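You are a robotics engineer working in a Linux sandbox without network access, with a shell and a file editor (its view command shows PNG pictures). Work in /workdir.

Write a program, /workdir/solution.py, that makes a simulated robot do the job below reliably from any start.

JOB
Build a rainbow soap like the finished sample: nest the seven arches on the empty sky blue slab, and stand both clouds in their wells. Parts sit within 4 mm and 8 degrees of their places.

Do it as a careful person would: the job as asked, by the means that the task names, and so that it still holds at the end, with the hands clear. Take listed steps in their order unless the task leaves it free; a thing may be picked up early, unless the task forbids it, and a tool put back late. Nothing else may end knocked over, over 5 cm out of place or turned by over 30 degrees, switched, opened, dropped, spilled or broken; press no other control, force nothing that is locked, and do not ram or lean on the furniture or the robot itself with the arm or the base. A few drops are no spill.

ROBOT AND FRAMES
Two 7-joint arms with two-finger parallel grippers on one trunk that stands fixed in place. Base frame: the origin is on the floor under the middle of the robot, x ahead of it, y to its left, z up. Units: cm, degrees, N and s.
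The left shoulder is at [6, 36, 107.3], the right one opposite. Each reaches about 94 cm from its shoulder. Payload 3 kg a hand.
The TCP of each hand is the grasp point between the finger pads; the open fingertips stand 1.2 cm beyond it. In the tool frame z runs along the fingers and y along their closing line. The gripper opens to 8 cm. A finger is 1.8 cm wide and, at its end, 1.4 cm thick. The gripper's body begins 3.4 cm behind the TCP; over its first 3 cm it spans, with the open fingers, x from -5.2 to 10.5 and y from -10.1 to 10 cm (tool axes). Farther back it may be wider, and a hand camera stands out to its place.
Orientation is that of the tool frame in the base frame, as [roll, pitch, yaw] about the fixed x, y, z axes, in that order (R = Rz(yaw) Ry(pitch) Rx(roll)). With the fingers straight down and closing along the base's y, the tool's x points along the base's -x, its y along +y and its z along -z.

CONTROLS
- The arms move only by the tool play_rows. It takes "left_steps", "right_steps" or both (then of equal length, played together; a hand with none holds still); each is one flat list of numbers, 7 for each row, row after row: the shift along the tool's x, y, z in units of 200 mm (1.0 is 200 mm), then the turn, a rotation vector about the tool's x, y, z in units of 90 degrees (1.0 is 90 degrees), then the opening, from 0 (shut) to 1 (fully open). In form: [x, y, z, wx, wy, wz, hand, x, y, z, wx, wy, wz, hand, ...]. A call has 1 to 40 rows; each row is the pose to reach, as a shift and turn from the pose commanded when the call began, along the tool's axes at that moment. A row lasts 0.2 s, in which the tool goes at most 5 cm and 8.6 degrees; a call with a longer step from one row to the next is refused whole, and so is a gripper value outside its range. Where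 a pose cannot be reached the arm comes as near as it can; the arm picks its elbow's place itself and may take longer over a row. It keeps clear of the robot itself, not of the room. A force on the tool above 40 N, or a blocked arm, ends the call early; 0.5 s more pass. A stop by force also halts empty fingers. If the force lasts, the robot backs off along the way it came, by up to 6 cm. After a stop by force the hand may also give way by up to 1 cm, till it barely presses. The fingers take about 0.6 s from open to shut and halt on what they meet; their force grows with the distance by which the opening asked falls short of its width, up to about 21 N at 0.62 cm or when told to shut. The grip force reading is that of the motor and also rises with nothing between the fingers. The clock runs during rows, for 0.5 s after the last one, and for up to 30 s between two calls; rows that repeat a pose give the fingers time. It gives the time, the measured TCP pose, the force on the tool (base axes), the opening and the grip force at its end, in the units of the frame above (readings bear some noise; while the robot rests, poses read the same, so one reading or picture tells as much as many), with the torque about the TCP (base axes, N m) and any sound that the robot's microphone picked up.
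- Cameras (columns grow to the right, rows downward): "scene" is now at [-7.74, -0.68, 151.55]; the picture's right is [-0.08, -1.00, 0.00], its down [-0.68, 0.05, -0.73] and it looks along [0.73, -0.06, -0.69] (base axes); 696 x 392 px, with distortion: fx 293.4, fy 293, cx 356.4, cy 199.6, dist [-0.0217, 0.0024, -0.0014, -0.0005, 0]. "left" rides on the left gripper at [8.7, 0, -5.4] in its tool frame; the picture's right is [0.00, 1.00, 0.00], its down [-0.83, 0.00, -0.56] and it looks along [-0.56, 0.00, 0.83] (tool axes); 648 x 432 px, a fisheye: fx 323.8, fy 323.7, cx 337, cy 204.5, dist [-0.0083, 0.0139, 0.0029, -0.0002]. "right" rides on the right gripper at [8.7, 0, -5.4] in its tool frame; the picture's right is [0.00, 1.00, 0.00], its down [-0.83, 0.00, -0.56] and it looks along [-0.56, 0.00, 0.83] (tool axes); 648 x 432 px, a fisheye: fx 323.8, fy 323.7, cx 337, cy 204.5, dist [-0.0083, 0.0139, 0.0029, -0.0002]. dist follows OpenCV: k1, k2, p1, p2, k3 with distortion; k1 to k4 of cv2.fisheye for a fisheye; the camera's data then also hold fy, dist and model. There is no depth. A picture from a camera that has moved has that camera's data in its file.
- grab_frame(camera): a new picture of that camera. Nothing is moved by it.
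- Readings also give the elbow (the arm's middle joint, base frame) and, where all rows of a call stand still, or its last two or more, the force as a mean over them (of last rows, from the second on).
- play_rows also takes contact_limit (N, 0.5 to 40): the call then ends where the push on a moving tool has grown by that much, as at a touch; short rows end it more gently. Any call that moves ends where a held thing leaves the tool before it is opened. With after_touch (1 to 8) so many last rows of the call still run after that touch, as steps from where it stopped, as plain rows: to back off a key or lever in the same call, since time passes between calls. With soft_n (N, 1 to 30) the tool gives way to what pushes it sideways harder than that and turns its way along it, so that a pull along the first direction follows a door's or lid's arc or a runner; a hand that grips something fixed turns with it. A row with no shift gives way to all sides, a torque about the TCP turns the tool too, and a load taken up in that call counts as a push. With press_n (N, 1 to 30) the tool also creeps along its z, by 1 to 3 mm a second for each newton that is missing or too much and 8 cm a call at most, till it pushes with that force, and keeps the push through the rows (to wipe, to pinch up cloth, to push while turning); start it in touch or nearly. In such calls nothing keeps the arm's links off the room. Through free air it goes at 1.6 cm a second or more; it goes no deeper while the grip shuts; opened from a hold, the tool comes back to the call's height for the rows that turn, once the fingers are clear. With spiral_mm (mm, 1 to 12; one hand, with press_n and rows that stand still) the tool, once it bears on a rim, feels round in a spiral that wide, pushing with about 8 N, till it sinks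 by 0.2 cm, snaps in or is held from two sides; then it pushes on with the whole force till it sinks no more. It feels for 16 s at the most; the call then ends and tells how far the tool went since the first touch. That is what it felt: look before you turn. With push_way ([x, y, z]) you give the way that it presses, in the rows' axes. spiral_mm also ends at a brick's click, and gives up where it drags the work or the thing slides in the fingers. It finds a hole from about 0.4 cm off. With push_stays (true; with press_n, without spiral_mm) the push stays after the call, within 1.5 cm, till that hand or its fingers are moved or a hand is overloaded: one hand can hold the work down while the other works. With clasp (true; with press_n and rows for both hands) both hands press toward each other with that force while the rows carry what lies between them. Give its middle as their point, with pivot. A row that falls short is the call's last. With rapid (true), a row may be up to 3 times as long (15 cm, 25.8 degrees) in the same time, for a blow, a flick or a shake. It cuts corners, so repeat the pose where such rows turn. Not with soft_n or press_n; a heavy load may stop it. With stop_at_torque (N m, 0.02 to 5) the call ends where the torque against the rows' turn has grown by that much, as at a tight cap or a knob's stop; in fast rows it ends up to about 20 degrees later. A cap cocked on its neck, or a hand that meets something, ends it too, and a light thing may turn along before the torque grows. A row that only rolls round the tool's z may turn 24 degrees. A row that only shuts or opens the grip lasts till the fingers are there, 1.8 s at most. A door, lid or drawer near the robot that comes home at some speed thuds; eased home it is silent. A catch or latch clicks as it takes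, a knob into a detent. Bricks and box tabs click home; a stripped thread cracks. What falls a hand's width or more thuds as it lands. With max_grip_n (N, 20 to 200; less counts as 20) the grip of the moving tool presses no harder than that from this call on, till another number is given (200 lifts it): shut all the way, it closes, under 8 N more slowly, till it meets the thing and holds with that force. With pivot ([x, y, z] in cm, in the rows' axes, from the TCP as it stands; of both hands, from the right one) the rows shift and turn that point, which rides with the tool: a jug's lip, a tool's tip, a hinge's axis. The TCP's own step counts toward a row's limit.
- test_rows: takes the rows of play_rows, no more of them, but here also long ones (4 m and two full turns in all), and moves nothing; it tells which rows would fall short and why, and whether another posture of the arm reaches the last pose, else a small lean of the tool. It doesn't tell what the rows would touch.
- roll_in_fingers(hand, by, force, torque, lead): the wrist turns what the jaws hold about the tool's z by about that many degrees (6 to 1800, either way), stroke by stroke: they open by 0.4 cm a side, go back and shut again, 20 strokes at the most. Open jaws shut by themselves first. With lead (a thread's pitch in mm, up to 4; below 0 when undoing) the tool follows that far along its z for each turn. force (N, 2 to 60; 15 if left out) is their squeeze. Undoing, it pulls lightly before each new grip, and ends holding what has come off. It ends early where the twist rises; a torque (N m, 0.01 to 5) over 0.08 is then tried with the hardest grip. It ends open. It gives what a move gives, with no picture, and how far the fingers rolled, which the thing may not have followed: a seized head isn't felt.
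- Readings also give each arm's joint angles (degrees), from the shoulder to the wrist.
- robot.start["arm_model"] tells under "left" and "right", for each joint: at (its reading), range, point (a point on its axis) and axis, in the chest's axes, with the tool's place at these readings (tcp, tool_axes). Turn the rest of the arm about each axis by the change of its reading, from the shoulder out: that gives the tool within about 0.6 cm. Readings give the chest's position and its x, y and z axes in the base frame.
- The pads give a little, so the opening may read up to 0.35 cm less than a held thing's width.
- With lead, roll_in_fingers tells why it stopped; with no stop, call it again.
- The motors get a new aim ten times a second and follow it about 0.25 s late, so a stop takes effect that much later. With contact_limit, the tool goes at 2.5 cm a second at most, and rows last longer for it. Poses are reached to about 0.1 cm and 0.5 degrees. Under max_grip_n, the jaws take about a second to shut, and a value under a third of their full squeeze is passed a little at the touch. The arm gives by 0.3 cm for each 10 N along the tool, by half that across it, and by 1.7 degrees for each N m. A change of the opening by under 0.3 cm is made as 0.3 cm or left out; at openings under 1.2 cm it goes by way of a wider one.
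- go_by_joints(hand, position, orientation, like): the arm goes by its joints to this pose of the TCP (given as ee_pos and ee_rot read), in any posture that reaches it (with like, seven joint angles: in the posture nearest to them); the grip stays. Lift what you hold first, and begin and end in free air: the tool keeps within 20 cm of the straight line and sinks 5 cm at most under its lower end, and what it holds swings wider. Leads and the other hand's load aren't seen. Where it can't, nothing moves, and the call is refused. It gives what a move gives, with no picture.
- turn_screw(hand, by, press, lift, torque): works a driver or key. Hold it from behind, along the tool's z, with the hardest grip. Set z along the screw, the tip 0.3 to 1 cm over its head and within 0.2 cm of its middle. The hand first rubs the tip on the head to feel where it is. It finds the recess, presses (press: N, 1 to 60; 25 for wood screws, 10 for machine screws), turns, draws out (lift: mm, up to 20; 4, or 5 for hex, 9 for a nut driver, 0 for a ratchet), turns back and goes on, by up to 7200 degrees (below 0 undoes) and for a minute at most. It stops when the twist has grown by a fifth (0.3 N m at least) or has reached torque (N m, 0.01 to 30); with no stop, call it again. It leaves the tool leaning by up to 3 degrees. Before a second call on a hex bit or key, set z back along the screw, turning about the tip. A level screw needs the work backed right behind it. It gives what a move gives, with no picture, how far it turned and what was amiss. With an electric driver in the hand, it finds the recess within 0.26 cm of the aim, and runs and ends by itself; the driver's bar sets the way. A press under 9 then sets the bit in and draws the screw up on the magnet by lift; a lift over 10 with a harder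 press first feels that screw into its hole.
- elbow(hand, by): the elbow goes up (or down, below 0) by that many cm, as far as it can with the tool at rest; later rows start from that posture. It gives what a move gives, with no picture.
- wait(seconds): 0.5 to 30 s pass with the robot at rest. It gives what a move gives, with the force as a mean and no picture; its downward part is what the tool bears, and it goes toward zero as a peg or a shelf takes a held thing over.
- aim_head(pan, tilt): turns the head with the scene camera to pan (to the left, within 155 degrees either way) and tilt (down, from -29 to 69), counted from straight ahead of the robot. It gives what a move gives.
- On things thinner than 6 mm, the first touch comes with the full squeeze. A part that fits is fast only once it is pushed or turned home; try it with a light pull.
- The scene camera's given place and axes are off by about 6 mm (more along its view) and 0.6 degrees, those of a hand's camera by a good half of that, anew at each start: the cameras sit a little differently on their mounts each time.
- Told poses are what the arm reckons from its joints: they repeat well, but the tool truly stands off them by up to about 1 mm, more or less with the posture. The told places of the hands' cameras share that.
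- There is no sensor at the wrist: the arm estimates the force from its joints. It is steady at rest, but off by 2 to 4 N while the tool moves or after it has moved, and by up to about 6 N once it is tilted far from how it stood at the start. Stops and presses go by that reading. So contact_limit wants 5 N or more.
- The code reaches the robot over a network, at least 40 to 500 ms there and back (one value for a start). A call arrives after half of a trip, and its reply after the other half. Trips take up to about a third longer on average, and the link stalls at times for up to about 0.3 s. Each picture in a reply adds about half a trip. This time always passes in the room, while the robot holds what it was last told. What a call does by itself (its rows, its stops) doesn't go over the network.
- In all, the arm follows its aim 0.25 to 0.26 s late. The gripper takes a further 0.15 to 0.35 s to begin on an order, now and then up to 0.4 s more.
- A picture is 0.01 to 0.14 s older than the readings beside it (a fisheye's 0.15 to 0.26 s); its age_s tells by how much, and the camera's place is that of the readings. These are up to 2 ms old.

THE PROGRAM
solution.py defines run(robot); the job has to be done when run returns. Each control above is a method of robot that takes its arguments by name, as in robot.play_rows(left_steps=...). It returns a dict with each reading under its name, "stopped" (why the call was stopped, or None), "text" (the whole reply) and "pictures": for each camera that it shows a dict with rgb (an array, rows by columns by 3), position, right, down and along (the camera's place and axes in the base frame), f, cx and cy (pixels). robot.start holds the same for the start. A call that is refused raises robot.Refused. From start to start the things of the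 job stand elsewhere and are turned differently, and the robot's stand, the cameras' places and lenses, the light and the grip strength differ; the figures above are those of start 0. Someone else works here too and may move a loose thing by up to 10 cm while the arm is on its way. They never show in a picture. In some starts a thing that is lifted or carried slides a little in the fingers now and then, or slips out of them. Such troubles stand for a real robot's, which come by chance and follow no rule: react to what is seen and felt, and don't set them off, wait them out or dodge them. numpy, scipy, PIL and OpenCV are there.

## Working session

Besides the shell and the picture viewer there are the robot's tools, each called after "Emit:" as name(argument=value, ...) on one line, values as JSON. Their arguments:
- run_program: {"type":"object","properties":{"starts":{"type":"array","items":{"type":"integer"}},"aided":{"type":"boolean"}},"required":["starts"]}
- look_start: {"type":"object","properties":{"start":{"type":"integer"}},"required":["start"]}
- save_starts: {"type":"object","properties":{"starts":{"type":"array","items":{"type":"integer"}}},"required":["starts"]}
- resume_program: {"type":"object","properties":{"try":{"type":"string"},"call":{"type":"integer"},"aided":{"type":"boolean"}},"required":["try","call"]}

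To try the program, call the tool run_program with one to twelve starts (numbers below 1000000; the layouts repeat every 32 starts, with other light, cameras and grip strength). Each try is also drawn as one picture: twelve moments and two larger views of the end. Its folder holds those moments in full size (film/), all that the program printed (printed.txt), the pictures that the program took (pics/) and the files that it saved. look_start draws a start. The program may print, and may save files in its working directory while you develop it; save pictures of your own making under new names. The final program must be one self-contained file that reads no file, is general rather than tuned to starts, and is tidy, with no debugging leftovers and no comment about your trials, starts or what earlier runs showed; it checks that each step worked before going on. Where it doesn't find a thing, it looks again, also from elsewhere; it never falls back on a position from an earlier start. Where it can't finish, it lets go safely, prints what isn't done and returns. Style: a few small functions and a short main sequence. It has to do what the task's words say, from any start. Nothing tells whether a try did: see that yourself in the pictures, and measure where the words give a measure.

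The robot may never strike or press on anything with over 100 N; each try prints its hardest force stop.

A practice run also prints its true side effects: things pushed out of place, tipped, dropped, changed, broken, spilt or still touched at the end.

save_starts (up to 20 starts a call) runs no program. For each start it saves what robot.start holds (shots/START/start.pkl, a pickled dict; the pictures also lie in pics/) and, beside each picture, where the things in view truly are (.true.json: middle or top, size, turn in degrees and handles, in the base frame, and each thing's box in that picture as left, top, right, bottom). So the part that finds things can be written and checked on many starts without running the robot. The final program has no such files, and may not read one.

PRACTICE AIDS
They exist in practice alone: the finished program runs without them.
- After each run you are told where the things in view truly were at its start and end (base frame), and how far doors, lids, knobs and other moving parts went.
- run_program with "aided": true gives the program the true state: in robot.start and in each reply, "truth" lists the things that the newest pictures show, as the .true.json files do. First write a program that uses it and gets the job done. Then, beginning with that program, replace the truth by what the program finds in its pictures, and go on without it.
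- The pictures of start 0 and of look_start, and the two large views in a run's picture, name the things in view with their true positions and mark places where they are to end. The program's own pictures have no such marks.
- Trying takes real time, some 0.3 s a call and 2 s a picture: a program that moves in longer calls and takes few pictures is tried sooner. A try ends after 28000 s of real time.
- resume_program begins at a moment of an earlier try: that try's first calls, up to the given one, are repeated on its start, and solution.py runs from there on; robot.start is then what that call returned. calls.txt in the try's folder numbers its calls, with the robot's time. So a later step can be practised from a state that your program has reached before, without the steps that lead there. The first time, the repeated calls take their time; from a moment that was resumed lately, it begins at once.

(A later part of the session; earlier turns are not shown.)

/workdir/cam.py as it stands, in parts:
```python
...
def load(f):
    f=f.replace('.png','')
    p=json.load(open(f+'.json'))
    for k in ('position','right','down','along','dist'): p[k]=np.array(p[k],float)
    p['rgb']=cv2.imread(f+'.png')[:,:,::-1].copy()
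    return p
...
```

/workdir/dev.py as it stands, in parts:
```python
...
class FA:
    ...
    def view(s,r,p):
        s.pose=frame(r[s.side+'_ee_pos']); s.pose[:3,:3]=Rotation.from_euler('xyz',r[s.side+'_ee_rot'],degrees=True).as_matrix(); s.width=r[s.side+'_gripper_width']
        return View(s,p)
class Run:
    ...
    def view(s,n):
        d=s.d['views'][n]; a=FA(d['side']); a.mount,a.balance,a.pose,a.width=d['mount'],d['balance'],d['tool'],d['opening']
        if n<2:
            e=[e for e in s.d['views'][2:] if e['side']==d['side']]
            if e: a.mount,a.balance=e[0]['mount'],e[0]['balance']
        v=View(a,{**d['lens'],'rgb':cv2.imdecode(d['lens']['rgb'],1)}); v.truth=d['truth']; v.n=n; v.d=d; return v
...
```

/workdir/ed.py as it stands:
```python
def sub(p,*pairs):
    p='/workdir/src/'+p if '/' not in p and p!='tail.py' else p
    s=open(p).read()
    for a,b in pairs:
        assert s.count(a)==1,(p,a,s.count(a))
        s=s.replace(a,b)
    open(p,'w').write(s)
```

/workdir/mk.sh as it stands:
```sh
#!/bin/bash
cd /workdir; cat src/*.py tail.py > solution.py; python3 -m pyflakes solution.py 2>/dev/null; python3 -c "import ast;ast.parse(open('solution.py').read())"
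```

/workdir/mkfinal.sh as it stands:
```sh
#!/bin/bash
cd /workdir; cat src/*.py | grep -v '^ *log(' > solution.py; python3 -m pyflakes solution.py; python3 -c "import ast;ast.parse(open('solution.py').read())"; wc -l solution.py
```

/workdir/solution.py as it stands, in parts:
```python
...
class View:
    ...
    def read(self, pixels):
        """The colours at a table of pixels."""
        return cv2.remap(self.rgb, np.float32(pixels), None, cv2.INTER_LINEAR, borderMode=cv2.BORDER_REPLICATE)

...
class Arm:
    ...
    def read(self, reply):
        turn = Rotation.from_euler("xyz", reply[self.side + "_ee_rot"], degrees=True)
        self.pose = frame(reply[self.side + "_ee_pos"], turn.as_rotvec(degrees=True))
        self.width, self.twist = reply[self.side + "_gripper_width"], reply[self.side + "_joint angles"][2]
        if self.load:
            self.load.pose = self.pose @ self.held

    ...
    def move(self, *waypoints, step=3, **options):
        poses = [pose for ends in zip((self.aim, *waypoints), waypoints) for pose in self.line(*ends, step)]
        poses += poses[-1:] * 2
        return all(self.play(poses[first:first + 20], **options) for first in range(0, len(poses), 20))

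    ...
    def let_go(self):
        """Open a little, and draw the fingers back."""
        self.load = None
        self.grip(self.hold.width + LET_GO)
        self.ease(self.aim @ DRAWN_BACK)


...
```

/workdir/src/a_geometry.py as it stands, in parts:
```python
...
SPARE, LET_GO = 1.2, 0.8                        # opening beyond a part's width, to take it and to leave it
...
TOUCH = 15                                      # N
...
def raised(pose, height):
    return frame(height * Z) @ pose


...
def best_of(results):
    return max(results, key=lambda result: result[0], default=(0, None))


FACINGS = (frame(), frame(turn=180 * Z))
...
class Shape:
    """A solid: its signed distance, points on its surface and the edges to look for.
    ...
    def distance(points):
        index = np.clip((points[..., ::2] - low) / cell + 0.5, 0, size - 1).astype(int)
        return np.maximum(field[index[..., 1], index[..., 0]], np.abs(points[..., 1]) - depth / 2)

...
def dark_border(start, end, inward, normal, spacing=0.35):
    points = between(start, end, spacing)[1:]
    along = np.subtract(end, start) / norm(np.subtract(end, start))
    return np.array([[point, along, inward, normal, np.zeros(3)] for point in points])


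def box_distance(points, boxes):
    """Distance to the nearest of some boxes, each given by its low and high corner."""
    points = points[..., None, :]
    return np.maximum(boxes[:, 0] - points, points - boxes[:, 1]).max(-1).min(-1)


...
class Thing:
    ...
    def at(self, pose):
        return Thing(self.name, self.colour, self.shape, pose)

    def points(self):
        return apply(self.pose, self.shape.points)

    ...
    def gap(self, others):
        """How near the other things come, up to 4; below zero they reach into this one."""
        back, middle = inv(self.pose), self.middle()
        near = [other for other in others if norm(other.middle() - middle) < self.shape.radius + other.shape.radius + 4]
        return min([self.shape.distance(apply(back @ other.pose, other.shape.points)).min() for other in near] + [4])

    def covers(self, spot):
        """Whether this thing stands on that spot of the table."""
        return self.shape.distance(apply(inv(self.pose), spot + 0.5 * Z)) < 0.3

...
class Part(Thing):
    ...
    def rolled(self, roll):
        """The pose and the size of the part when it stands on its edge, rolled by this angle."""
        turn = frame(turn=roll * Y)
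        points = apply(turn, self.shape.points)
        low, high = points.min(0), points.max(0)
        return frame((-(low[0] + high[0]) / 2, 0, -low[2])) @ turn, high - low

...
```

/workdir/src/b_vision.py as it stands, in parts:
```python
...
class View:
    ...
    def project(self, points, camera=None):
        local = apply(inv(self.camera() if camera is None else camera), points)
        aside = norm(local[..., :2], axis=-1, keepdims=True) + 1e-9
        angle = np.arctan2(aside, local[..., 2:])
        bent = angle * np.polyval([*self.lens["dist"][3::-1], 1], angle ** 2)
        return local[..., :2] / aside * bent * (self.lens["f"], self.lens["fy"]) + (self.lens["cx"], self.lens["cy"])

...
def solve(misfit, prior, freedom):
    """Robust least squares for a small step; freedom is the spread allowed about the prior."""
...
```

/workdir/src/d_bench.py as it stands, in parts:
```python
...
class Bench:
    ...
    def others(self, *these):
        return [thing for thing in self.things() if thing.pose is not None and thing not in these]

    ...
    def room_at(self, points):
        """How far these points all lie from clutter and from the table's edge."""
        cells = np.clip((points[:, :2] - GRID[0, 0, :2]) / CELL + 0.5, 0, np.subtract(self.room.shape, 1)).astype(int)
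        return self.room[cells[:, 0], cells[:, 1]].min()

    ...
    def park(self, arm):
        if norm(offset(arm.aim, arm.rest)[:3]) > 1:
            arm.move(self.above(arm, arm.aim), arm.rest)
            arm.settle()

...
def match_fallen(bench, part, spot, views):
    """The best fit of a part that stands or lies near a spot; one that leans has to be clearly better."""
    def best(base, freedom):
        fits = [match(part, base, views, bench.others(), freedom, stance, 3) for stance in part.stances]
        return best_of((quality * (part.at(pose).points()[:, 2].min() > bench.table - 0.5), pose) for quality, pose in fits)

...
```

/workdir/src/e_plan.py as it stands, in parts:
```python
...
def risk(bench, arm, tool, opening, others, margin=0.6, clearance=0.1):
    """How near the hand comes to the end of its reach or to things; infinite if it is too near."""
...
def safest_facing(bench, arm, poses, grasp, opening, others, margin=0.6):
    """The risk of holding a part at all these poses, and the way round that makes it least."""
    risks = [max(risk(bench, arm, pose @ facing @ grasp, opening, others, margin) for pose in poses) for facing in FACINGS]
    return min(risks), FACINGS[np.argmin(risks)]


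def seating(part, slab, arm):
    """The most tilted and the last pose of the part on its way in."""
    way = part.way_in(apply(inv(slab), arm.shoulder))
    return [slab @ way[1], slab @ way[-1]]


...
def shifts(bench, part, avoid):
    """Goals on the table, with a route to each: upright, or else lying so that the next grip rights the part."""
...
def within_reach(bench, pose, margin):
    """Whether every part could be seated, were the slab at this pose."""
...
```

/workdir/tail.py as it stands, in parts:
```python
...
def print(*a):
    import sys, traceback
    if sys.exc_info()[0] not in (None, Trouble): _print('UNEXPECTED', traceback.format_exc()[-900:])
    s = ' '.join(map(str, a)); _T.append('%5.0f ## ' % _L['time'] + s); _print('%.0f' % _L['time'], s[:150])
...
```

```bash
cd /workdir && cat src/e_plan.py
```

```text
# ---------------------------------------------------------------- planning

# A way to move a part: by which arm and grip, and which way round it is at the start and at the goal.
Route = namedtuple("Route", "risk arm grip start_facing goal_facing")


def risk(bench, arm, tool, opening, others, margin=0.6, clearance=0.1):
    """How near the hand comes to the end of its reach or to things; infinite if it is too near."""
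    hand = Thing("hand", None, hand_shape(opening), tool)
    slack = min(arm.slack(tool), arm.slack(tool @ DRAWN_BACK))
    if slack < margin or hand.points()[:, 2].min() < bench.table - 0.1:
        return np.inf
    gap = hand.gap(others)
    near = bench.clutter[norm(bench.clutter - tool[:3, 3], axis=1) < 14]
    clutter = hand.shape.distance(apply(inv(tool), near)).min(initial=1)
    return np.inf if gap < clearance else 3 * max(0, 0.6 - gap) + max(0, 0.3 - clutter) + 0.5 / slack


def safest_facing(bench, arm, poses, grasp, opening, others, margin=0.6):
    """The risk of holding a part at all these poses, and the way round that makes it least."""
    risks = [max(risk(bench, arm, pose @ facing @ grasp, opening, others, margin) for pose in poses) for facing in FACINGS]
    return min(risks), FACINGS[np.argmin(risks)]


def seating(part, slab, arm):
    """The most tilted and the last pose of the part on its way in."""
    way = part.way_in(apply(inv(slab), arm.shoulder))
    return [slab @ way[1], slab @ way[-1]]


def holds(bench, start, grips, others):
    """The ways to get hold of a part at this pose, as routes that have no goal yet."""
    found = []
    for arm, grip in product(bench.arms, grips):
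        taking, facing = safest_facing(bench, arm, [start], grip.pose, grip.width + SPARE, others)
        found.append(Route(taking + grip.cost, arm, grip, facing, None))
    return [route for route in found if route.risk < np.inf]


def routes(bench, part, beginnings, goal=None):
    """Those holds that also let the part be set down at a goal, or else in its seat; the best first."""
    found, others = [], bench.others(part)
    for route in beginnings:
        arm, grip = route.arm, route.grip
        goals = seating(part, bench.slab.pose, arm) if goal is None else [goal]
        leaving, facing = safest_facing(bench, arm, goals, grip.tilt @ grip.pose, grip.width + LET_GO, others)
        found.append(route._replace(risk=route.risk + leaving, goal_facing=facing))
    return sorted((route for route in found if route.risk < np.inf), key=lambda route: route.risk)


def routes_to_seat(bench, part, start):
    return routes(bench, part, holds(bench, start, part.seating_grips, bench.others(part)))


def has_room(part, pose, others):
    """Whether the part can come down to this pose with room all round."""
    return all(part.at(raised(pose, height)).gap(others) > 2.4 for height in (0, 2.5))


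def free_spots(bench, part, avoid=()):
    """Spots of bare table with room for the part; first those in easy reach, far from clutter and edge."""
    cells = bench.room[::5, ::5] > part.foot[0] + 1.5
    spots, others = GRID[::5, ::5][cells] + bench.table * Z, [*bench.others(part), *avoid]
    near, far = np.sort([norm(spots - arm.shoulder, axis=1) for arm in bench.arms], 0)
    remote = np.maximum(far, 70) + 2 * np.maximum(near, 80) + 0.3 * norm(spots - part.middle(), axis=1)
    cramped = (2 * np.maximum(0, 14 - bench.headroom) + 1.5 * np.maximum(0, 11 - bench.room))[::5, ::5][cells]
    for spot in spots[np.argsort(remote + cramped)]:
        if not any(other.covers(spot) for other in others):
            poses = [frame(spot, yaw * Z) for yaw in (90, 0, 45, 135)]
            yield from (pose for pose in poses if has_room(part, pose, others))


def choose(part, ways):
    """The best route, or the next ones once it has been tried twice."""
    return ways[part.tries // 2 % len(ways)]


def shifts(bench, part, avoid):
    """Goals on the table, with a route to each: upright, or else lying so that the next grip rights the part."""
    others, spots = bench.others(part), list(islice(free_spots(bench, part, avoid), 160))
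    beginnings = holds(bench, part.pose, part.grips, others)
    for goal in spots:
        ways = routes(bench, part, beginnings, goal)
        if ways and (avoid or routes_to_seat(bench, part, goal)):
            yield goal, choose(part, ways)
    for goal in [spot @ facing @ part.on_face for spot, facing in product(spots[:60], FACINGS) if not part.upright()]:
        ways = routes(bench, part, beginnings, goal) if has_room(part, goal, [*others, *avoid]) else []
        next_holds = holds(bench, goal, part.grips, others) if ways else []
        if any(routes(bench, part, next_holds, spot) for spot in spots[:12]):
            yield goal, choose(part, ways)


def within_reach(bench, pose, margin):
    """Whether every part could be seated, were the slab at this pose."""
    for count, part in enumerate(bench.parts):
        others = [Thing("soap", None, soap_shape(bench.parts[:count]), pose), *bench.others(bench.slab, *bench.parts)]
        if all(safest_facing(bench, arm, seating(part, pose, arm), grip.pose, grip.width + LET_GO, others, margin)[0] == np.inf
               for grip, arm in product(part.seating_grips, bench.arms)):
            return False
    return True


def plan_pull(bench):
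    """The shortest pull that brings all seats within reach and keeps the slab off the sample and the clutter."""
    slab = bench.slab
    ways = [direction(slab.middle(), arm.shoulder)[0] for arm in bench.arms] + [-X]
    for length, way in product(range(2, 16), ways):
        swept = [slab.at(frame(step * way) @ slab.pose) for step in range(1, length + 1)]
        if (min(thing.gap(bench.others(slab, *bench.parts)) for thing in swept) > 1 and bench.room_at(swept[-1].points()) > 0.5
                and within_reach(bench, swept[-1].pose, 1.8)):
            return length * way, swept
    raise Trouble("the slab cannot be brought within reach")


def plan_drag(bench, part):
    """The short slide that gives a hemmed-in part the most room."""
    def room(way):
        swept = [part.at(frame(share * way) @ part.pose) for share in (0.1, 0.3, 0.6, 1)]
        return sum(min(thing.gap(bench.others(part)), bench.room_at(thing.points()) - 0.5) for thing in swept)

    return max((4 * frame(turn=yaw * Z)[:3, 0] for yaw in range(0, 360, 15)), key=room)


def hooks(slab):
    """Tool poses that put both fingertips into the slab's recess, each with a cost."""
    for yaw, lean in product((90, -90), LEANS):
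        tips = pointing_down((0, RECESS[1], FLOOR + 0.08 + 0.9 * abs(np.sin(np.radians(lean)))), yaw, lean)
        yield slab.pose @ tips @ frame(-TIP * Z), abs(abs(lean) - 15) / 40


def presses(part):
    """Tool poses that press the shut fingertips lightly on the part's top, each with a cost."""
    points = part.points()
    top = points[points[:, 2] > points[:, 2].max() - 0.05]
    spot = (top.mean(0) if part.upright() else top[norm(top - top.mean(0), axis=1).argmin()]) - 0.3 * Z
    for yaw, lean in product(range(0, 360, 30), LEANS[::2]):
        yield pointing_down(spot, yaw, lean) @ frame((-0.9 * np.sign(lean), 0, -TIP)), abs(lean) / 40


def safest_stroke(bench, thing, way, tools, opening):
    """The arm and the tool pose, on the thing, that are safest all along the way."""
    others, strokes = bench.others(thing), []
    for (tool, cost), arm in product(tools, bench.arms):
        worst = max(risk(bench, arm, frame(share * way) @ tool, opening, others) for share in (0, 0.5, 1))
        strokes.append((-worst - cost, arm, inv(thing.pose) @ tool))
    safety, arm, tool = best_of(strokes)
    if safety == -np.inf:
        raise Trouble(f"the fingers cannot get at the {thing.name}")
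    return arm, tool
```

```bash
cd /workdir && cat src/f_work.py
```

```text
# ---------------------------------------------------------------- handling

def take(bench, part, route):
    """Pick the part up, measuring it from above and again just over it."""
    arm, grip = route.arm, route.grip
    part.pose, part.tries, part.misses = part.pose @ route.start_facing, part.tries + 1, part.misses + 1
    arm.grip(grip.width + SPARE)
    bench.travel(arm, part.pose @ grip.pose)
    view = arm.look()
    locate(bench, part, view)
    check_neighbours(bench, view, part)
    if risk(bench, arm, part.pose @ grip.pose, arm.opening, bench.others(part), 0.3, -0.05) == np.inf:
        raise Trouble(f"the {part.name} needs another grip")
    clearance = part.points()[:, 2].max() + 1.2 - apply(part.pose @ grip.pose, TIP * Z)[2]
    arm.ease(bench.above(arm, part.pose @ grip.pose), raised(part.pose @ grip.pose, clearance))
    locate(bench, part, arm.look(), 0.28)
    arm.ease(raised(part.pose @ grip.pose, clearance - 0.8), part.pose @ grip.pose)
    arm.grip(0)
    if abs(arm.width - grip.width + 0.1) > 0.4:
        arm.grip(grip.width + SPARE)
        raise Trouble(f"the fingers missed the {part.name}")
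    off = offset(grip.pose, inv(part.pose) @ arm.pose) * (1, 0, 1, 0, 1, 0)     # the pads square the rest up
    arm.load, arm.held, arm.hold, part.misses = part, inv(grip.pose @ frame(off[:3], off[3:])), grip, 0
    log("taken", part, 0, arm.pose @ arm.held, None, (arm.side, arm.width))


def check_load(bench, arm, view):
    """Measure how far the part has slid in the fingers. A long slide must show clearly."""
    part, axes = arm.load, arm.pose[:3, :3]
    freedom = (0.5, 0.05, 0.5, 0.5, 0 if part.radius else 3, 0.5)
    quality, pose = best_of(fit(part, [view], bench.others(part), freedom, reaches, axes) for reaches in (FINE, COARSE))
    slid = (pose - part.pose)[:3, 3] @ axes * (1, 0, 1)
    log("load", part, quality, pose, view, np.r_[slid, offset(part.pose, pose)[3:]])
    if quality > np.interp(norm(slid), (0, 1), (GOOD, SURE)):
        arm.held = frame(slid) @ arm.held
        part.pose = arm.pose @ arm.held


def seat(bench, arm, facing):
    """Set the held part into its seat, let go and see that it sits."""
    part, slab = arm.load, bench.slab

    def tool(pose):
        return slab.pose @ pose @ facing @ inv(arm.held)

    def look():
        view = arm.look()
        check_load(bench, arm, view)
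        locate(bench, slab, view)
        return view

    bench.travel(arm, tool(part.seat))
    check_neighbours(bench, look(), part, slab)
    arm.ease(bench.above(arm, tool(part.seat)), tool(part.seat @ frame((0, 0 if part.radius else -0.3, 2.2))))
    look()
    path = [tool(pose) for pose in part.way_in(apply(inv(slab.pose), arm.shoulder))]
    arm.ease(path[0])
    arm.ease(*(pose for pose in path[1:] for _ in range(3)), step=0.3)
    log("seated", part, 0, part.pose, None, offset(path[-1], arm.pose))
    arm.let_go()
    view = arm.look()
    locate(bench, slab, view, 0.28)
    if not seen_in_seat(bench, part, [view]):
        review(bench)


def seen_in_seat(bench, part, views):
    """Measure a part that was put into its seat, and tell whether it sits well."""
    place, freedom = bench.slab.pose @ part.seat, (0.5, 0.5, 0.3, 2, 0 if part.radius else 2, 2)
    bench.mark(part, False)
    quality, pose = best_of(fit(part.at(place), views, bench.others(part), freedom, reaches, place[:3, :3])
                            for reaches in (FINE[1:], FINE, WIDE))
    log("verify", part, quality, pose, views[0], offset(place, pose))
    bench.mark(part, True)
    part.pose = pose if quality > GOOD else None
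    return part.sits(bench.slab)


def review(bench):
    """Look the soap over from three sides. The outermost arch can only sit well if those within it do."""
    placed, slab = bench.placed(), bench.slab
    if not placed:
        return
    views = bench.look_around(bench.free_arms(slab.middle())[-1], slab.middle())
    quality, slab.pose = best_of(fit(slab, views, bench.others(slab), LEVEL, reaches) for reaches in (WIDE, COARSE))
    log("review", slab, quality, slab.pose, views[1])
    if quality < GOOD:
        slab.lose()
        raise Trouble("the slab is not where it was")
    for part in placed[:len(RADII)][-1:] + placed[len(RADII):]:
        if not seen_in_seat(bench, part, views):
            bench.mark(part, False)
            part.lost_at = apply(slab.pose @ part.seat, part.shape.middle)
            raise Trouble(f"the {part.name} does not sit in its seat")


def set_down(bench, arm, goal):
    """Lower the held part to a goal on the table, or till it touches just short of that, and let go."""
    bench.travel(arm, goal @ arm.hold.tilt @ inv(arm.held))
    check_load(bench, arm, arm.look())
    tool = goal @ arm.hold.tilt @ inv(arm.held)
    arm.ease(bench.above(arm, tool), raised(tool, 3))
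    arm.move(*landing(tool), step=0.5, contact_limit=TOUCH)
    arm.load.pose = goal
    arm.let_go()


def put_aside(bench):
    """Empty the fingers, if they hold a part, onto a free spot."""
    for arm in [arm for arm in bench.arms if arm.load]:
        part, holding = arm.load, [Route(0, arm, arm.hold, None, None)]
        goals = (spot @ rest for spot in free_spots(bench, part) for rest in (frame(), part.on_face))
        goal = next((goal @ route.goal_facing for goal in goals for route in routes(bench, part, holding, goal)), None)
        if goal is None:
            raise Trouble(f"there is no free spot for the {part.name}")
        set_down(bench, arm, goal)


def shift(bench, part, avoid=()):
    """Move the part to a free spot. Tells whether there was a way to do that."""
    for goal, route in shifts(bench, part, avoid):
        log("shift", part, 0, goal, None, (round(float(route.risk), 2), route.arm.side, round(route.grip.cost * 40)))
        take(bench, part, route)
        set_down(bench, route.arm, goal @ route.goal_facing)
        return True
    return False


def shift_neighbour(bench, part, avoid):
    """Shift another part that keeps the hand from this one. Tells whether there was a way to do that."""
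    loose = [other for other in bench.others(part) if other in bench.parts]
    hands = [Thing("hand", None, hand_shape(route.grip.width + SPARE), part.pose @ route.start_facing @ route.grip.pose)
             for route in holds(bench, part.pose, part.grips, bench.others(*bench.parts))]
    in_the_way = {hand: [other for other in loose if hand.gap([other]) < 0.2] for hand in hands}
    hands.sort(key=lambda hand: len(in_the_way[hand]))
    return any(shift(bench, other, [hand, *avoid]) for hand in hands[:3] for other in in_the_way[hand])


def slide(bench, thing, way, tools, opening):
    """Slide a thing over the table with the fingertips."""
    arm, tool = safest_stroke(bench, thing, way, tools, opening)
    log("slide", thing, 0, thing.pose, None, way)
    arm.grip(opening)
    bench.travel(arm, thing.pose @ tool)
    locate(bench, thing, arm.look())
    arm.ease(bench.above(arm, thing.pose @ tool), *landing(thing.pose @ tool))
    start, play = thing.pose, 0.1 * opening * way / norm(way)
    thing.lose()
    arm.ease(frame(way + play) @ arm.aim, step=0.4)
    arm.ease(frame(-0.4 * play) @ arm.aim, raised(arm.aim, 4))
    view, stops = arm.look(), [thing.at(frame(share * way) @ start) for share in (1, 0.75, 0.5, 0.25, 0)]
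    quality, pose = best_of(fit(stop, [view], bench.others()) for stop in stops)
    log("slid", thing, quality, pose, view)
    if quality < convincing(thing):
        raise Trouble(f"the {thing.name} is not where it was slid to")
    thing.pose = pose


def make_way(bench, part, avoid=()):
    """Shift the part. If it is hemmed in, shift a neighbour, or else drag it clear."""
    if part.misses >= MISSES or not (shift(bench, part, avoid) or shift_neighbour(bench, part, avoid)):
        part.misses = 0
        slide(bench, part, plan_drag(bench, part), presses(part), 0)


def pull_slab(bench):
    """Clear the way, hook two fingertips into the recess and draw the empty slab nearer."""
    pull, swept = plan_pull(bench)
    log("pull", bench.slab, 0, None, None, pull)
    for _ in range(15):
        in_the_way = [part for part in bench.others() if part in bench.parts and part.gap(swept) < 2.2]
        if not in_the_way:
            return slide(bench, bench.slab, pull, hooks(bench.slab), HOOK)
        make_way(bench, in_the_way[-1], swept)
    raise Trouble("the slab's way cannot be cleared")


def add(bench, part):
    """Bring one part to its seat, by way of a free spot if need be."""
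    if part.pose is None:
        raise Trouble(f"the {part.name} was not found")
    for _ in range(8):
        ways = routes_to_seat(bench, part, part.pose)
        log("routes", part, len(ways), None, None, [(round(float(r.risk), 2), r.arm.side, round(r.grip.cost * 40)) for r in ways[:2]])
        if ways and part.misses < MISSES:
            route = choose(part, ways)
            take(bench, part, route)
            return seat(bench, route.arm, route.goal_facing)
        make_way(bench, part)
    raise Trouble(f"there is no way to bring the {part.name} to its seat")


def clear_slab(bench):
    """Take off the slab whatever has fallen on it, unless it is the next part and fell into its seat."""
    def on_slab(part):
        return part.pose is not None and bench.slab.covers(part.points() * (1, 1, 0) + bench.table * Z).any()

    waiting = [part for part in bench.parts if not part.placed]
    for part in waiting[::-1]:
        if part.pose is None and part.lost_at is not None:
            raise Trouble(f"the {part.name} was not found")
        if part is waiting[0] and part.sits(bench.slab):
            bench.mark(part, True)
        elif on_slab(part):
            make_way(bench, part, [bench.slab])
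            if on_slab(part):
                raise Trouble(f"the {part.name} still lies on the slab")


def build(bench):
    """Take stock, add whatever is still lacking, and look the result over."""
    survey(bench)
    put_aside(bench)
    clear_slab(bench)
    review(bench)
    if not bench.placed() and not within_reach(bench, bench.slab.pose, 1):
        pull_slab(bench)
    for part in bench.parts:
        if not part.placed:
            add(bench, part)
    review(bench)


def leave(bench):
    """Put down what is still held, clear the hands and tell what is not done."""
    with suppress(Exception):
        put_aside(bench)
    for arm in bench.arms:
        with suppress(Exception):
            bench.park(arm)
    for part in bench.parts:
        if not part.placed:
            print(f"Not done: the {part.name} is not in its place.")


def run(robot):
    bench = Bench(robot)
    for _ in range(ATTEMPTS):
        try:
            build(bench)
            break
        except Exception as trouble:
            print(f"Trouble: {trouble}.")
    leave(bench)
```

```bash
cd /workdir && ./mkfinal.sh 2>/dev/null; awk 'length>120 {print NR": "length": "$0}' solution.py; python3 - <<'E'
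import ast,collections
src=open('/workdir/solution.py').read()
t=ast.parse(src)
names=collections.Counter()
for n in ast.walk(t):
    if isinstance(n,ast.Name) and isinstance(n.ctx,ast.Load): names[n.id]+=1
    if isinstance(n,ast.Attribute) and isinstance(n.ctx,ast.Load): names[n.attr]+=1
for n in ast.walk(t):
    if isinstance(n,(ast.FunctionDef,ast.ClassDef)) and not names[n.name] and not n.name.startswith('__'): print('unused def',n.name)
    if isinstance(n,ast.Name) and isinstance(n.ctx,ast.Store) and not names[n.id] and n.id!='_': print('unused name',n.id,n.lineno)
    if isinstance(n,ast.Attribute) and isinstance(n.ctx,ast.Store) and not names[n.attr]: print('unused attr',n.attr,n.lineno)
    if isinstance(n,(ast.Import,ast.ImportFrom)):
        for a in n.names:
            if not names[a.asname or a.name]: print('unused import',a.name)
for f in ast.walk(t):
    if isinstance(f,ast.FunctionDef):
        loads={n.id for n in ast.walk(f) if isinstance(n,ast.Name) and isinstance(n.ctx,ast.Load)}
        for n in ast.walk(f):
            if isinstance(n,ast.Name) and isinstance(n.ctx,ast.Store) and n.id not in loads and n.id!='_': print('unused local',f.name,n.id)
        for a in f.args.args:
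            if a.arg not in loads and a.arg!='self': print('unused arg',f.name,a.arg)
print(sorted([(f.end_lineno-f.lineno+1,f.name) for f in ast.walk(t) if isinstance(f,ast.FunctionDef)])[-10:])
E
grep -n "log\b\|truth\|print" solution.py; cat tail.py
```

```text
1290 solution.py
193: 122:             walls += [dark_border((x0, y0, z), (x1, y0, z), inward, Y), dark_border((x0, y1, z), (x1, y1, z), inward, -Y),
194: 122:                       dark_border((x0, y0, z), (x0, y1, z), inward, X), dark_border((x1, y0, z), (x1, y1, z), inward, -X)]
198: 123:     return Shape(lambda p: np.maximum(solid.distance(p), -box_distance(p, holes)), points, np.vstack([solid.edges, walls]))
298: 128:         self.stances = [facing @ self.on_face for facing in FACINGS] + [self.rolled(roll)[0] for roll in (0, *(rolls or [180]))]
478: 121:         step[free] = np.linalg.solve(weighted @ slopes + np.diag(stiffness), stiffness * prior[free] - weighted @ errors)
498: 122:         pixels = (view.project(edges[:, 0] + depth * edges[:, 2] - shifts[:, None], arm.mount) for depth in (-0.15, 0.15))
557: 122:     return [spot for spot in spots if not any(twin.covers(spot) for twin in twins)][:12 if thing.colour == "white" else 3]
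818: 124:         return best_of((quality * (part.at(pose).points()[:, 2].min() > bench.table - 0.5), pose) for quality, pose in fits)
926: 123:     risks = [max(risk(bench, arm, pose @ facing @ grasp, opening, others, margin) for pose in poses) for facing in FACINGS]
1002: 127:         if all(safest_facing(bench, arm, seating(part, pose, arm), grip.pose, grip.width + LET_GO, others, margin)[0] == np.inf
1014: 127:         if (min(thing.gap(bench.others(slab, *bench.parts)) for thing in swept) > 1 and bench.room_at(swept[-1].points()) > 0.5
unused def run
[(16, 'map_clutter'), (16, 'slide'), (17, 'calibrate'), (18, 'search'), (19, '__init__'), (21, 'survey'), (21, 'take'), (23, 'prism'), (25, 'search'), (25, 'seat')]
500:        score += np.clip(np.log(outer / inner), -0.3, 0.3).mean(1)
1279:            print(f"Not done: the {part.name} is not in its place.")
1289:            print(f"Trouble: {trouble}.")


# ================= development only
import pickle as _pickle, time as _time
_L = dict(views=[], log=[], truth=[], t0=_time.process_time(), time=0)
_T = []
_print = print
def print(*a):
    import sys, traceback
    if sys.exc_info()[0] not in (None, Trouble): _print('UNEXPECTED', traceback.format_exc()[-900:])
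    s = ' '.join(map(str, a)); _T.append('%5.0f ## ' % _L['time'] + s); _print('%.0f' % _L['time'], s[:150])
def _f(a): return '[' + ' '.join('%.2f' % v for v in a) + ']'
def log(tag, thing, quality, pose, view=None, extra=None):
    s = '%5.0f %s %s q%.2f' % (_L['time'], tag, thing.name, quality)
    if pose is not None:
        c = apply(pose, np.array([0, 0, 1.1 if thing.name == 'slab' else thing.shape.middle[2]])); y = np.degrees(np.arctan2(pose[1, 0], pose[0, 0]))
        s += ' %s %.1f' % (_f(pose[:3, 3]), y)
        key = dict(slab='slab', sample='finished', cloud='cloud').get(thing.name, thing.colour + ' soap arch')
        T = [t for t in _L['truth'] if key in t['name']]
        if T and tag != 'seated':
            t = min(T, key=lambda t: norm(t['centre'] - c))
            s += ' err %s %.1f tilt %s' % (_f(c - t['centre']), (y - t['yaw'] + 90) % 180 - 90, t['tilt'])
    if extra is not None: s += ' ' + (_f(extra) if isinstance(extra, np.ndarray) else str(extra))
    if view is not None: s += ' v%d' % view.n
    _T.append(s)
    _L['log'].append((tag, thing.name, quality, pose, getattr(view, 'n', None)))
class _Robot:
    def __init__(s, r): s.r = r; s.start = r.start; s.Refused = r.Refused
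    def __getattr__(s, k):
        def f(**a):
            r = getattr(s.r, k)(**a)
            if r.get('truth') and k == 'grab_frame':
                names = {t['name'] for t in r['truth']}
                _L['truth'] = [t for t in _L['truth'] if t['name'] not in names] + r['truth']
            _L['time'] = r.get('time', _L['time'])
            if k == 'play_rows':
                for sd in ('left', 'right'):
                    _L[sd] = r[sd + '_joint angles']; _L['elbow'] = min(_L.get('elbow', 999), r[sd + '_elbow'][2])
                side = 'left' if 'left_steps' in a else 'right'; _L['force'] = np.array(r[side + '_ft_force'])
                if 'contact_limit' in a and norm(_L['force']) > 6: _T.append('%5.0f force %s' % (_L['time'], _f(_L['force'])))
            if r.get('stopped'): print('   STOP', r['stopped'][:75], _f(_L['force']))
            for line in r.get('text', '').split('\n'):
                if k != 'elbow' and ('sound' in line or 'reach' in line): print('   TEXT', line[:200])
            return r
        return f
_look = Arm.look
def _look2(arm):
    v = _look(arm); v.n = len(_L['views'])
    _L['views'].append(dict(side=arm.side, tool=v.tool, opening=v.opening, mount=arm.mount, balance=arm.balance, truth=_L['truth'], held=arm.held if arm.load else None, load=arm.load and arm.load.name,
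                            lens={k: (cv2.imencode('.png', x)[1] if k == 'rgb' else x) for k, x in v.lens.items()}))
    return v
Arm.look = _look2
_run = run
def run(robot):
    try:
        _run(_Robot(robot))
    finally:
        print('cpu', round(_time.process_time() - _L['t0']), 'elbow', _L.get('elbow'), [round(a) for sd in ('left', 'right') for a in _L.get(sd, [])])
        open('log.txt', 'w').write('\n'.join(_T) + '\n')
        _pickle.dump(dict(views=_L['views'], log=_L['log']), open('log.pkl', 'wb'))
```

```bash
cd /workdir && cp -r src src_v3 && cat ed.py && python3 - <<'E'
from ed import sub
sub('a_geometry.py',
('''            walls += [dark_border((x0, y0, z), (x1, y0, z), inward, Y), dark_border((x0, y1, z), (x1, y1, z), inward, -Y),
                      dark_border((x0, y0, z), (x0, y1, z), inward, X), dark_border((x1, y0, z), (x1, y1, z), inward, -X)]
''','''            walls += [dark_border((x0, y, z), (x1, y, z), inward, normal) for y, normal in ((y0, Y), (y1, -Y))]
            walls += [dark_border((x, y0, z), (x, y1, z), inward, normal) for x, normal in ((x0, X), (x1, -X))]
'''),
('''    return Shape(lambda p: np.maximum(solid.distance(p), -box_distance(p, holes)), points, np.vstack([solid.edges, walls]))
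''','''    edges = np.vstack([solid.edges, walls])
    return Shape(lambda p: np.maximum(solid.distance(p), -box_distance(p, holes)), points, edges)
'''),
('''        self.stances = [facing @ self.on_face for facing in FACINGS] + [self.rolled(roll)[0] for roll in (0, *(rolls or [180]))]
''','''        self.stances = [facing @ self.on_face for facing in FACINGS]
        self.stances += [self.rolled(roll)[0] for roll in (0, *(rolls or [180]))]
'''))
sub('b_vision.py',
('''        step[free] = np.linalg.solve(weighted @ slopes + np.diag(stiffness), stiffness * prior[free] - weighted @ errors)
''','''        pull = stiffness * prior[free] - weighted @ errors
        step[free] = np.linalg.solve(weighted @ slopes + np.diag(stiffness), pull)
'''),
('''        pixels = (view.project(edges[:, 0] + depth * edges[:, 2] - shifts[:, None], arm.mount) for depth in (-0.15, 0.15))
        outer, inner = (view.read(at).mean(2) + 0.05 for at in pixels)
''','''        probes = (edges[:, 0] + depth * edges[:, 2] - shifts[:, None] for depth in (-0.15, 0.15))
        outer, inner = (view.read(view.project(points, arm.mount)).mean(2) + 0.05 for points in probes)
'''),
('''    return [spot for spot in spots if not any(twin.covers(spot) for twin in twins)][:12 if thing.colour == "white" else 3]
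''','''    spots = [spot for spot in spots if not any(twin.covers(spot) for twin in twins)]
    return spots[:12 if thing.colour == "white" else 3]
'''))
sub('d_bench.py',
('''        return best_of((quality * (part.at(pose).points()[:, 2].min() > bench.table - 0.5), pose) for quality, pose in fits)
''','''        return best_of((quality * on_table(pose), pose) for quality, pose in fits)
'''),
('''    def best(base, freedom):
''','''    def on_table(pose):
        return part.at(pose).points()[:, 2].min() > bench.table - 0.5

    def best(base, freedom):
'''))
sub('e_plan.py',
('''    risks = [max(risk(bench, arm, pose @ facing @ grasp, opening, others, margin) for pose in poses) for facing in FACINGS]
''','''    risks = [max(risk(bench, arm, pose @ facing @ grasp, opening, others, margin) for pose in poses)
             for facing in FACINGS]
'''),
('''        if all(safest_facing(bench, arm, seating(part, pose, arm), grip.pose, grip.width + LET_GO, others, margin)[0] == np.inf
               for grip, arm in product(part.seating_grips, bench.arms)):
''','''        risks = (safest_facing(bench, arm, seating(part, pose, arm), grip.pose, grip.width + LET_GO, others, margin)[0]
                 for grip, arm in product(part.seating_grips, bench.arms))
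        if all(value == np.inf for value in risks):
'''),
('''        if (min(thing.gap(bench.others(slab, *bench.parts)) for thing in swept) > 1 and bench.room_at(swept[-1].points()) > 0.5
                and within_reach(bench, swept[-1].pose, 1.8)):
''','''        clear = min(thing.gap(bench.others(slab, *bench.parts)) for thing in swept) > 1
        if clear and bench.room_at(swept[-1].points()) > 0.5 and within_reach(bench, swept[-1].pose, 1.8):
'''))
sub('f_work.py',
('''        with suppress(Exception):
            bench.park(arm)
''','''        with suppress(Exception):
            if arm.load:
                height = arm.load.points()[:, 2].min() - bench.table
                arm.move(raised(arm.aim, -height), step=0.5, contact_limit=TOUCH)
                arm.let_go()
            bench.park(arm)
'''))
E
./mkfinal.sh 2>/dev/null; awk 'length>120 {print NR": "length": "$0}' solution.py; python3 - <<'E'
import sys; sys.path.insert(0,'/workdir')
import numpy as np, importlib.util, subprocess
old=''.join(open('/workdir/src_v3/'+f).read() for f in ['a_geometry.py'])
new=open('/workdir/src/a_geometry.py').read()
A={};B={}
exec(old,A);exec(new,B)
a=A['slab_shape']();b=B['slab_shape']()
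print(np.allclose(a.edges,b.edges),np.allclose(a.points,b.points))
for c,h in (('red','RECESS'),('white',None)):
    pa=A['Part'](c,A['RECESS'] if h else A['WELLS'][0]);pb=B['Part'](c,B['RECESS'] if h else B['WELLS'][0])
    print(np.allclose(pa.stances,pb.stances))
E
```

```text
def sub(p,*pairs):
    p='/workdir/src/'+p if '/' not in p and p!='tail.py' else p
    s=open(p).read()
    for a,b in pairs:
        assert s.count(a)==1,(p,a,s.count(a))
        s=s.replace(a,b)
    open(p,'w').write(s)
1303 solution.py
True True
True
True
```

Emit:
run_program(starts=[64,65,67,68])

```text
start 64: the program ran to its end; ended at 462 s after 224 calls; force stops 0; side effects: none; picture: runs/041_start64/film.png
truly, at the start (base frame, cm): sky blue soap slab middle [79.5, -0.8, 77.1], turned -93.0 degrees; purple soap arch middle [75.7, -13.8, 76.7], turned 26.0 degrees; blue soap arch middle [70.8, 7.3, 77.0], turned 107.0 degrees; teal soap arch middle [69.4, -22.1, 77.4], turned -88.0 degrees; green soap arch middle [64.7, 6.3, 77.7], turned -86.0 degrees; yellow soap arch middle [62.9, -23.7, 78.0], turned 67.0 degrees; orange soap arch middle [63.7, -7.5, 78.4], turned -92.0 degrees; red soap arch middle [66.2, 20.5, 78.7], turned -111.0 degrees; soap cloud middle [72.0, -5.2, 77.3], turned 177.0 degrees; soap cloud middle [80.4, -17.8, 77.3], turned 88.0 degrees; sample sign middle [72.9, 17.7, 77.1], turned -92.0 degrees; finished rainbow soap middle [80.2, 15.4, 79.4], turned -86.0 degrees; pouring jug middle [97.5, 32.0, 83.2], turned -155.0 degrees; soap base cube middle [88.9, -16.0, 77.8], turned 5.0 degrees; soap base cube middle [90.0, -11.1, 77.8], turned -28.0 degrees
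truly, at the end (base frame, cm): sky blue soap slab middle [75.6, -2.0, 77.1], turned -94.0 degrees; purple soap arch middle [76.8, -2.0, 78.1], turned 85.0 degrees; blue soap arch middle [76.8, -2.1, 78.4], turned 86.0 degrees; teal soap arch middle [76.8, -2.1, 78.8], turned -94.0 degrees; green soap arch middle [76.8, -2.1, 79.1], turned -94.0 degrees; yellow soap arch middle [76.8, -2.1, 79.4], turned 86.0 degrees; orange soap arch middle [76.8, -2.0, 79.8], turned -94.0 degrees; red soap arch middle [76.8, -2.0, 80.1], turned -94.0 degrees; soap cloud middle [73.7, 1.9, 78.7], turned 86.0 degrees; soap cloud middle [73.2, -5.5, 78.7], turned 86.0 degrees

start 65: the program ran to its end; ended at 988 s after 432 calls; force stops 0; side effects: none; picture: runs/041_start65/film.png
truly, at the start (base frame, cm): sky blue soap slab middle [79.2, -2.7, 77.1], turned -90.0 degrees; purple soap arch middle [71.2, -5.6, 76.7], turned -164.0 degrees; blue soap arch middle [72.9, 9.4, 77.0], turned 96.0 degrees; teal soap arch middle [76.1, -13.9, 77.4], turned -85.0 degrees; green soap arch middle [63.1, 8.6, 77.7], turned -96.0 degrees; yellow soap arch middle [63.7, -18.3, 78.0], turned -134.0 degrees; orange soap arch middle [64.0, -5.0, 78.4], turned 114.0 degrees; red soap arch middle [67.7, 21.3, 78.7], turned -89.0 degrees; soap cloud middle [63.5, 22.2, 77.3], turned -93.0 degrees; soap cloud middle [72.1, 3.7, 77.3], turned 135.0 degrees; sample sign middle [73.2, 19.6, 77.1], turned -88.0 degrees; finished rainbow soap middle [80.2, 20.2, 79.4], turned -90.0 degrees; soap base cube middle [88.9, -11.0, 77.8], turned 5.0 degrees; soap base cube middle [90.0, -6.1, 77.8], turned -28.0 degrees; soap base cube middle [92.9, -10.3, 77.8], turned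 33.0 degrees
truly, at the end (base frame, cm): sky blue soap slab middle [76.6, -3.3, 77.1], turned -90.0 degrees; purple soap arch middle [77.8, -3.4, 78.1], turned 90.0 degrees; blue soap arch middle [77.8, -3.3, 78.4], turned 90.0 degrees; teal soap arch middle [77.8, -3.4, 78.8], turned -90.0 degrees; green soap arch middle [77.8, -3.3, 79.1], turned -90.0 degrees; yellow soap arch middle [77.8, -3.4, 79.4], turned -90.0 degrees; orange soap arch middle [77.8, -3.3, 79.8], turned 90.0 degrees; red soap arch middle [77.8, -3.3, 80.1], turned -90.0 degrees; soap cloud middle [74.5, 0.3, 78.7], turned -90.0 degrees; soap cloud middle [74.5, -7.0, 78.7], turned 90.0 degrees
Trouble: the purple arch slipped out of the fingers.
Trouble: the teal arch slipped out of the fingers.
Trouble: the teal arch slipped out of the fingers.
Trouble: the teal arch is not where it was.
Trouble: the purple arch slipped out of the fingers.
Trouble: the teal arch slipped out of the fingers.
Trouble: the yellow arch slipped out of the fingers.

start 67: the program ran to its end; ended at 439 s after 190 calls; force stops 0; side effects: none; picture: runs/041_start67/film.png
truly, at the start (base frame, cm): sky blue soap slab middle [78.5, -14.5, 77.1], turned -90.0 degrees; purple soap arch middle [81.7, -25.2, 76.7], turned -170.0 degrees; blue soap arch middle [66.5, 3.4, 77.0], turned -20.0 degrees; teal soap arch middle [80.5, -33.0, 77.4], turned 109.0 degrees; green soap arch middle [62.4, -9.5, 77.7], turned -78.0 degrees; yellow soap arch middle [70.8, -33.8, 78.0], turned -121.0 degrees; orange soap arch middle [65.6, -21.0, 78.4], turned -114.0 degrees; red soap arch middle [63.8, 14.7, 78.7], turned 92.0 degrees; soap cloud middle [72.0, -0.8, 77.3], turned 72.0 degrees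; soap cloud middle [69.9, -7.0, 77.3], turned -19.0 degrees; sample sign middle [72.2, 7.6, 77.1], turned -90.0 degrees; finished rainbow soap middle [79.8, 6.1, 79.4], turned -84.0 degrees
truly, at the end (base frame, cm): sky blue soap slab middle [76.8, -14.8, 77.1], turned -89.0 degrees; purple soap arch middle [78.0, -14.8, 78.1], turned 91.0 degrees; blue soap arch middle [78.0, -14.8, 78.4], turned -88.0 degrees; teal soap arch middle [78.0, -14.8, 78.8], turned 91.0 degrees; green soap arch middle [78.0, -14.8, 79.1], turned -90.0 degrees; yellow soap arch middle [78.0, -14.8, 79.4], turned -89.0 degrees; orange soap arch middle [78.0, -14.8, 79.8], turned -89.0 degrees; red soap arch middle [78.0, -14.8, 80.1], turned 91.0 degrees; soap cloud middle [74.6, -11.1, 78.7], turned 90.0 degrees; soap cloud middle [74.7, -18.5, 78.7], turned -89.0 degrees

start 68: the program ran to its end; ended at 458 s after 189 calls; force stops 0; side effects: none; picture: runs/041_start68/film.png
truly, at the start (base frame, cm): sky blue soap slab middle [74.6, 4.7, 77.1], turned -88.0 degrees; purple soap arch middle [72.6, -16.5, 76.7], turned -20.0 degrees; blue soap arch middle [66.2, 1.2, 77.0], turned 66.0 degrees; teal soap arch middle [66.5, -18.4, 77.4], turned -91.0 degrees; green soap arch middle [67.2, 11.6, 77.7], turned -84.0 degrees; yellow soap arch middle [58.8, -19.0, 78.0], turned 99.0 degrees; orange soap arch middle [58.8, -3.1, 78.4], turned -107.0 degrees; red soap arch middle [59.4, 23.6, 78.7], turned -80.0 degrees; soap cloud middle [73.4, -7.9, 77.3], turned 123.0 degrees; soap cloud middle [62.2, -11.4, 77.3], turned -21.0 degrees; sample sign middle [66.1, 21.0, 77.1], turned -111.0 degrees; finished rainbow soap middle [75.2, 21.6, 79.4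], turned -90.0 degrees; pouring jug middle [92.5, 37.0, 83.2], turned -155.0 degrees; spoon middle [90.5, 23.0, 76.9], turned 12.0 degrees; soap base cube middle [83.9, -11.0, 77.8], turned 5.0 degrees; soap base cube middle [85.0, -6.1, 77.8], turned -28.0 degrees
truly, at the end (base frame, cm): sky blue soap slab middle [73.1, 4.6, 77.1], turned -89.0 degrees; purple soap arch middle [74.3, 4.6, 78.1], turned 91.0 degrees; blue soap arch middle [74.3, 4.7, 78.4], turned 91.0 degrees; teal soap arch middle [74.3, 4.7, 78.8], turned -89.0 degrees; green soap arch middle [74.3, 4.7, 79.1], turned -88.0 degrees; yellow soap arch middle [74.3, 4.6, 79.4], turned 92.0 degrees; orange soap arch middle [74.3, 4.7, 79.8], turned -89.0 degrees; red soap arch middle [74.3, 4.7, 80.1], turned -89.0 degrees; soap cloud middle [71.0, 0.9, 78.7], turned 91.0 degrees; soap cloud middle [70.8, 8.2, 78.7], turned 92.0 degrees; sample sign middle [66.1, 21.0, 77.1], turned -111.0 degrees
```

View /workdir/runs/041_start65/film.png

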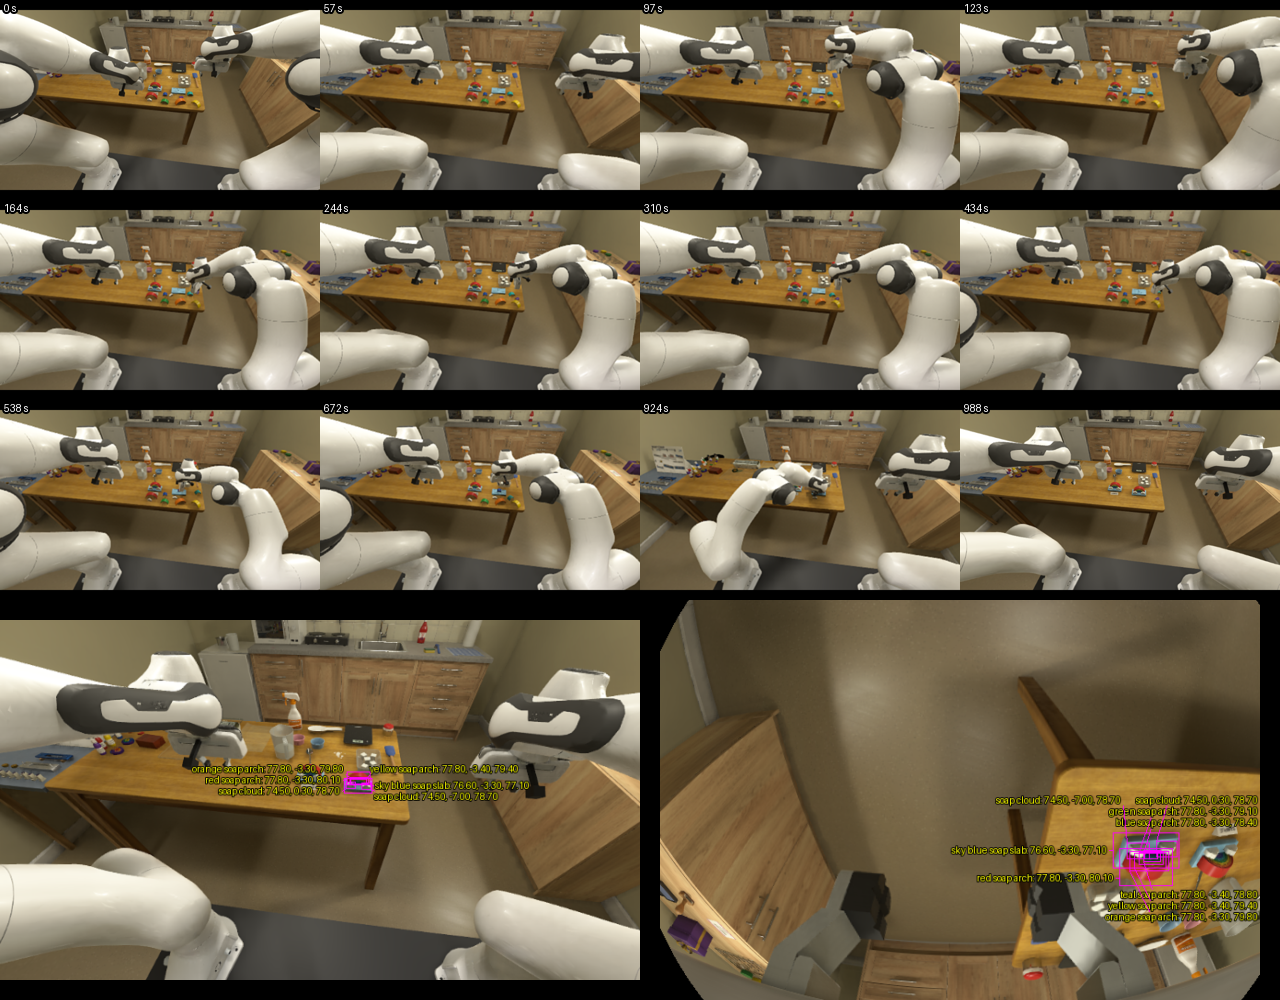

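```bash
cd /workdir && cp solution.py solution_final1.py
```

```text
(no output)
```

```bash
cd /workdir && ./mk.sh; tail -3 solution.py
```

```text
        print('cpu', round(_time.process_time() - _L['t0']), 'elbow', _L.get('elbow'), [round(a) for sd in ('left', 'right') for a in _L.get(sd, [])])
        open('log.txt', 'w').write('\n'.join(_T) + '\n')
        _pickle.dump(dict(views=_L['views'], log=_L['log']), open('log.pkl', 'wb'))
```

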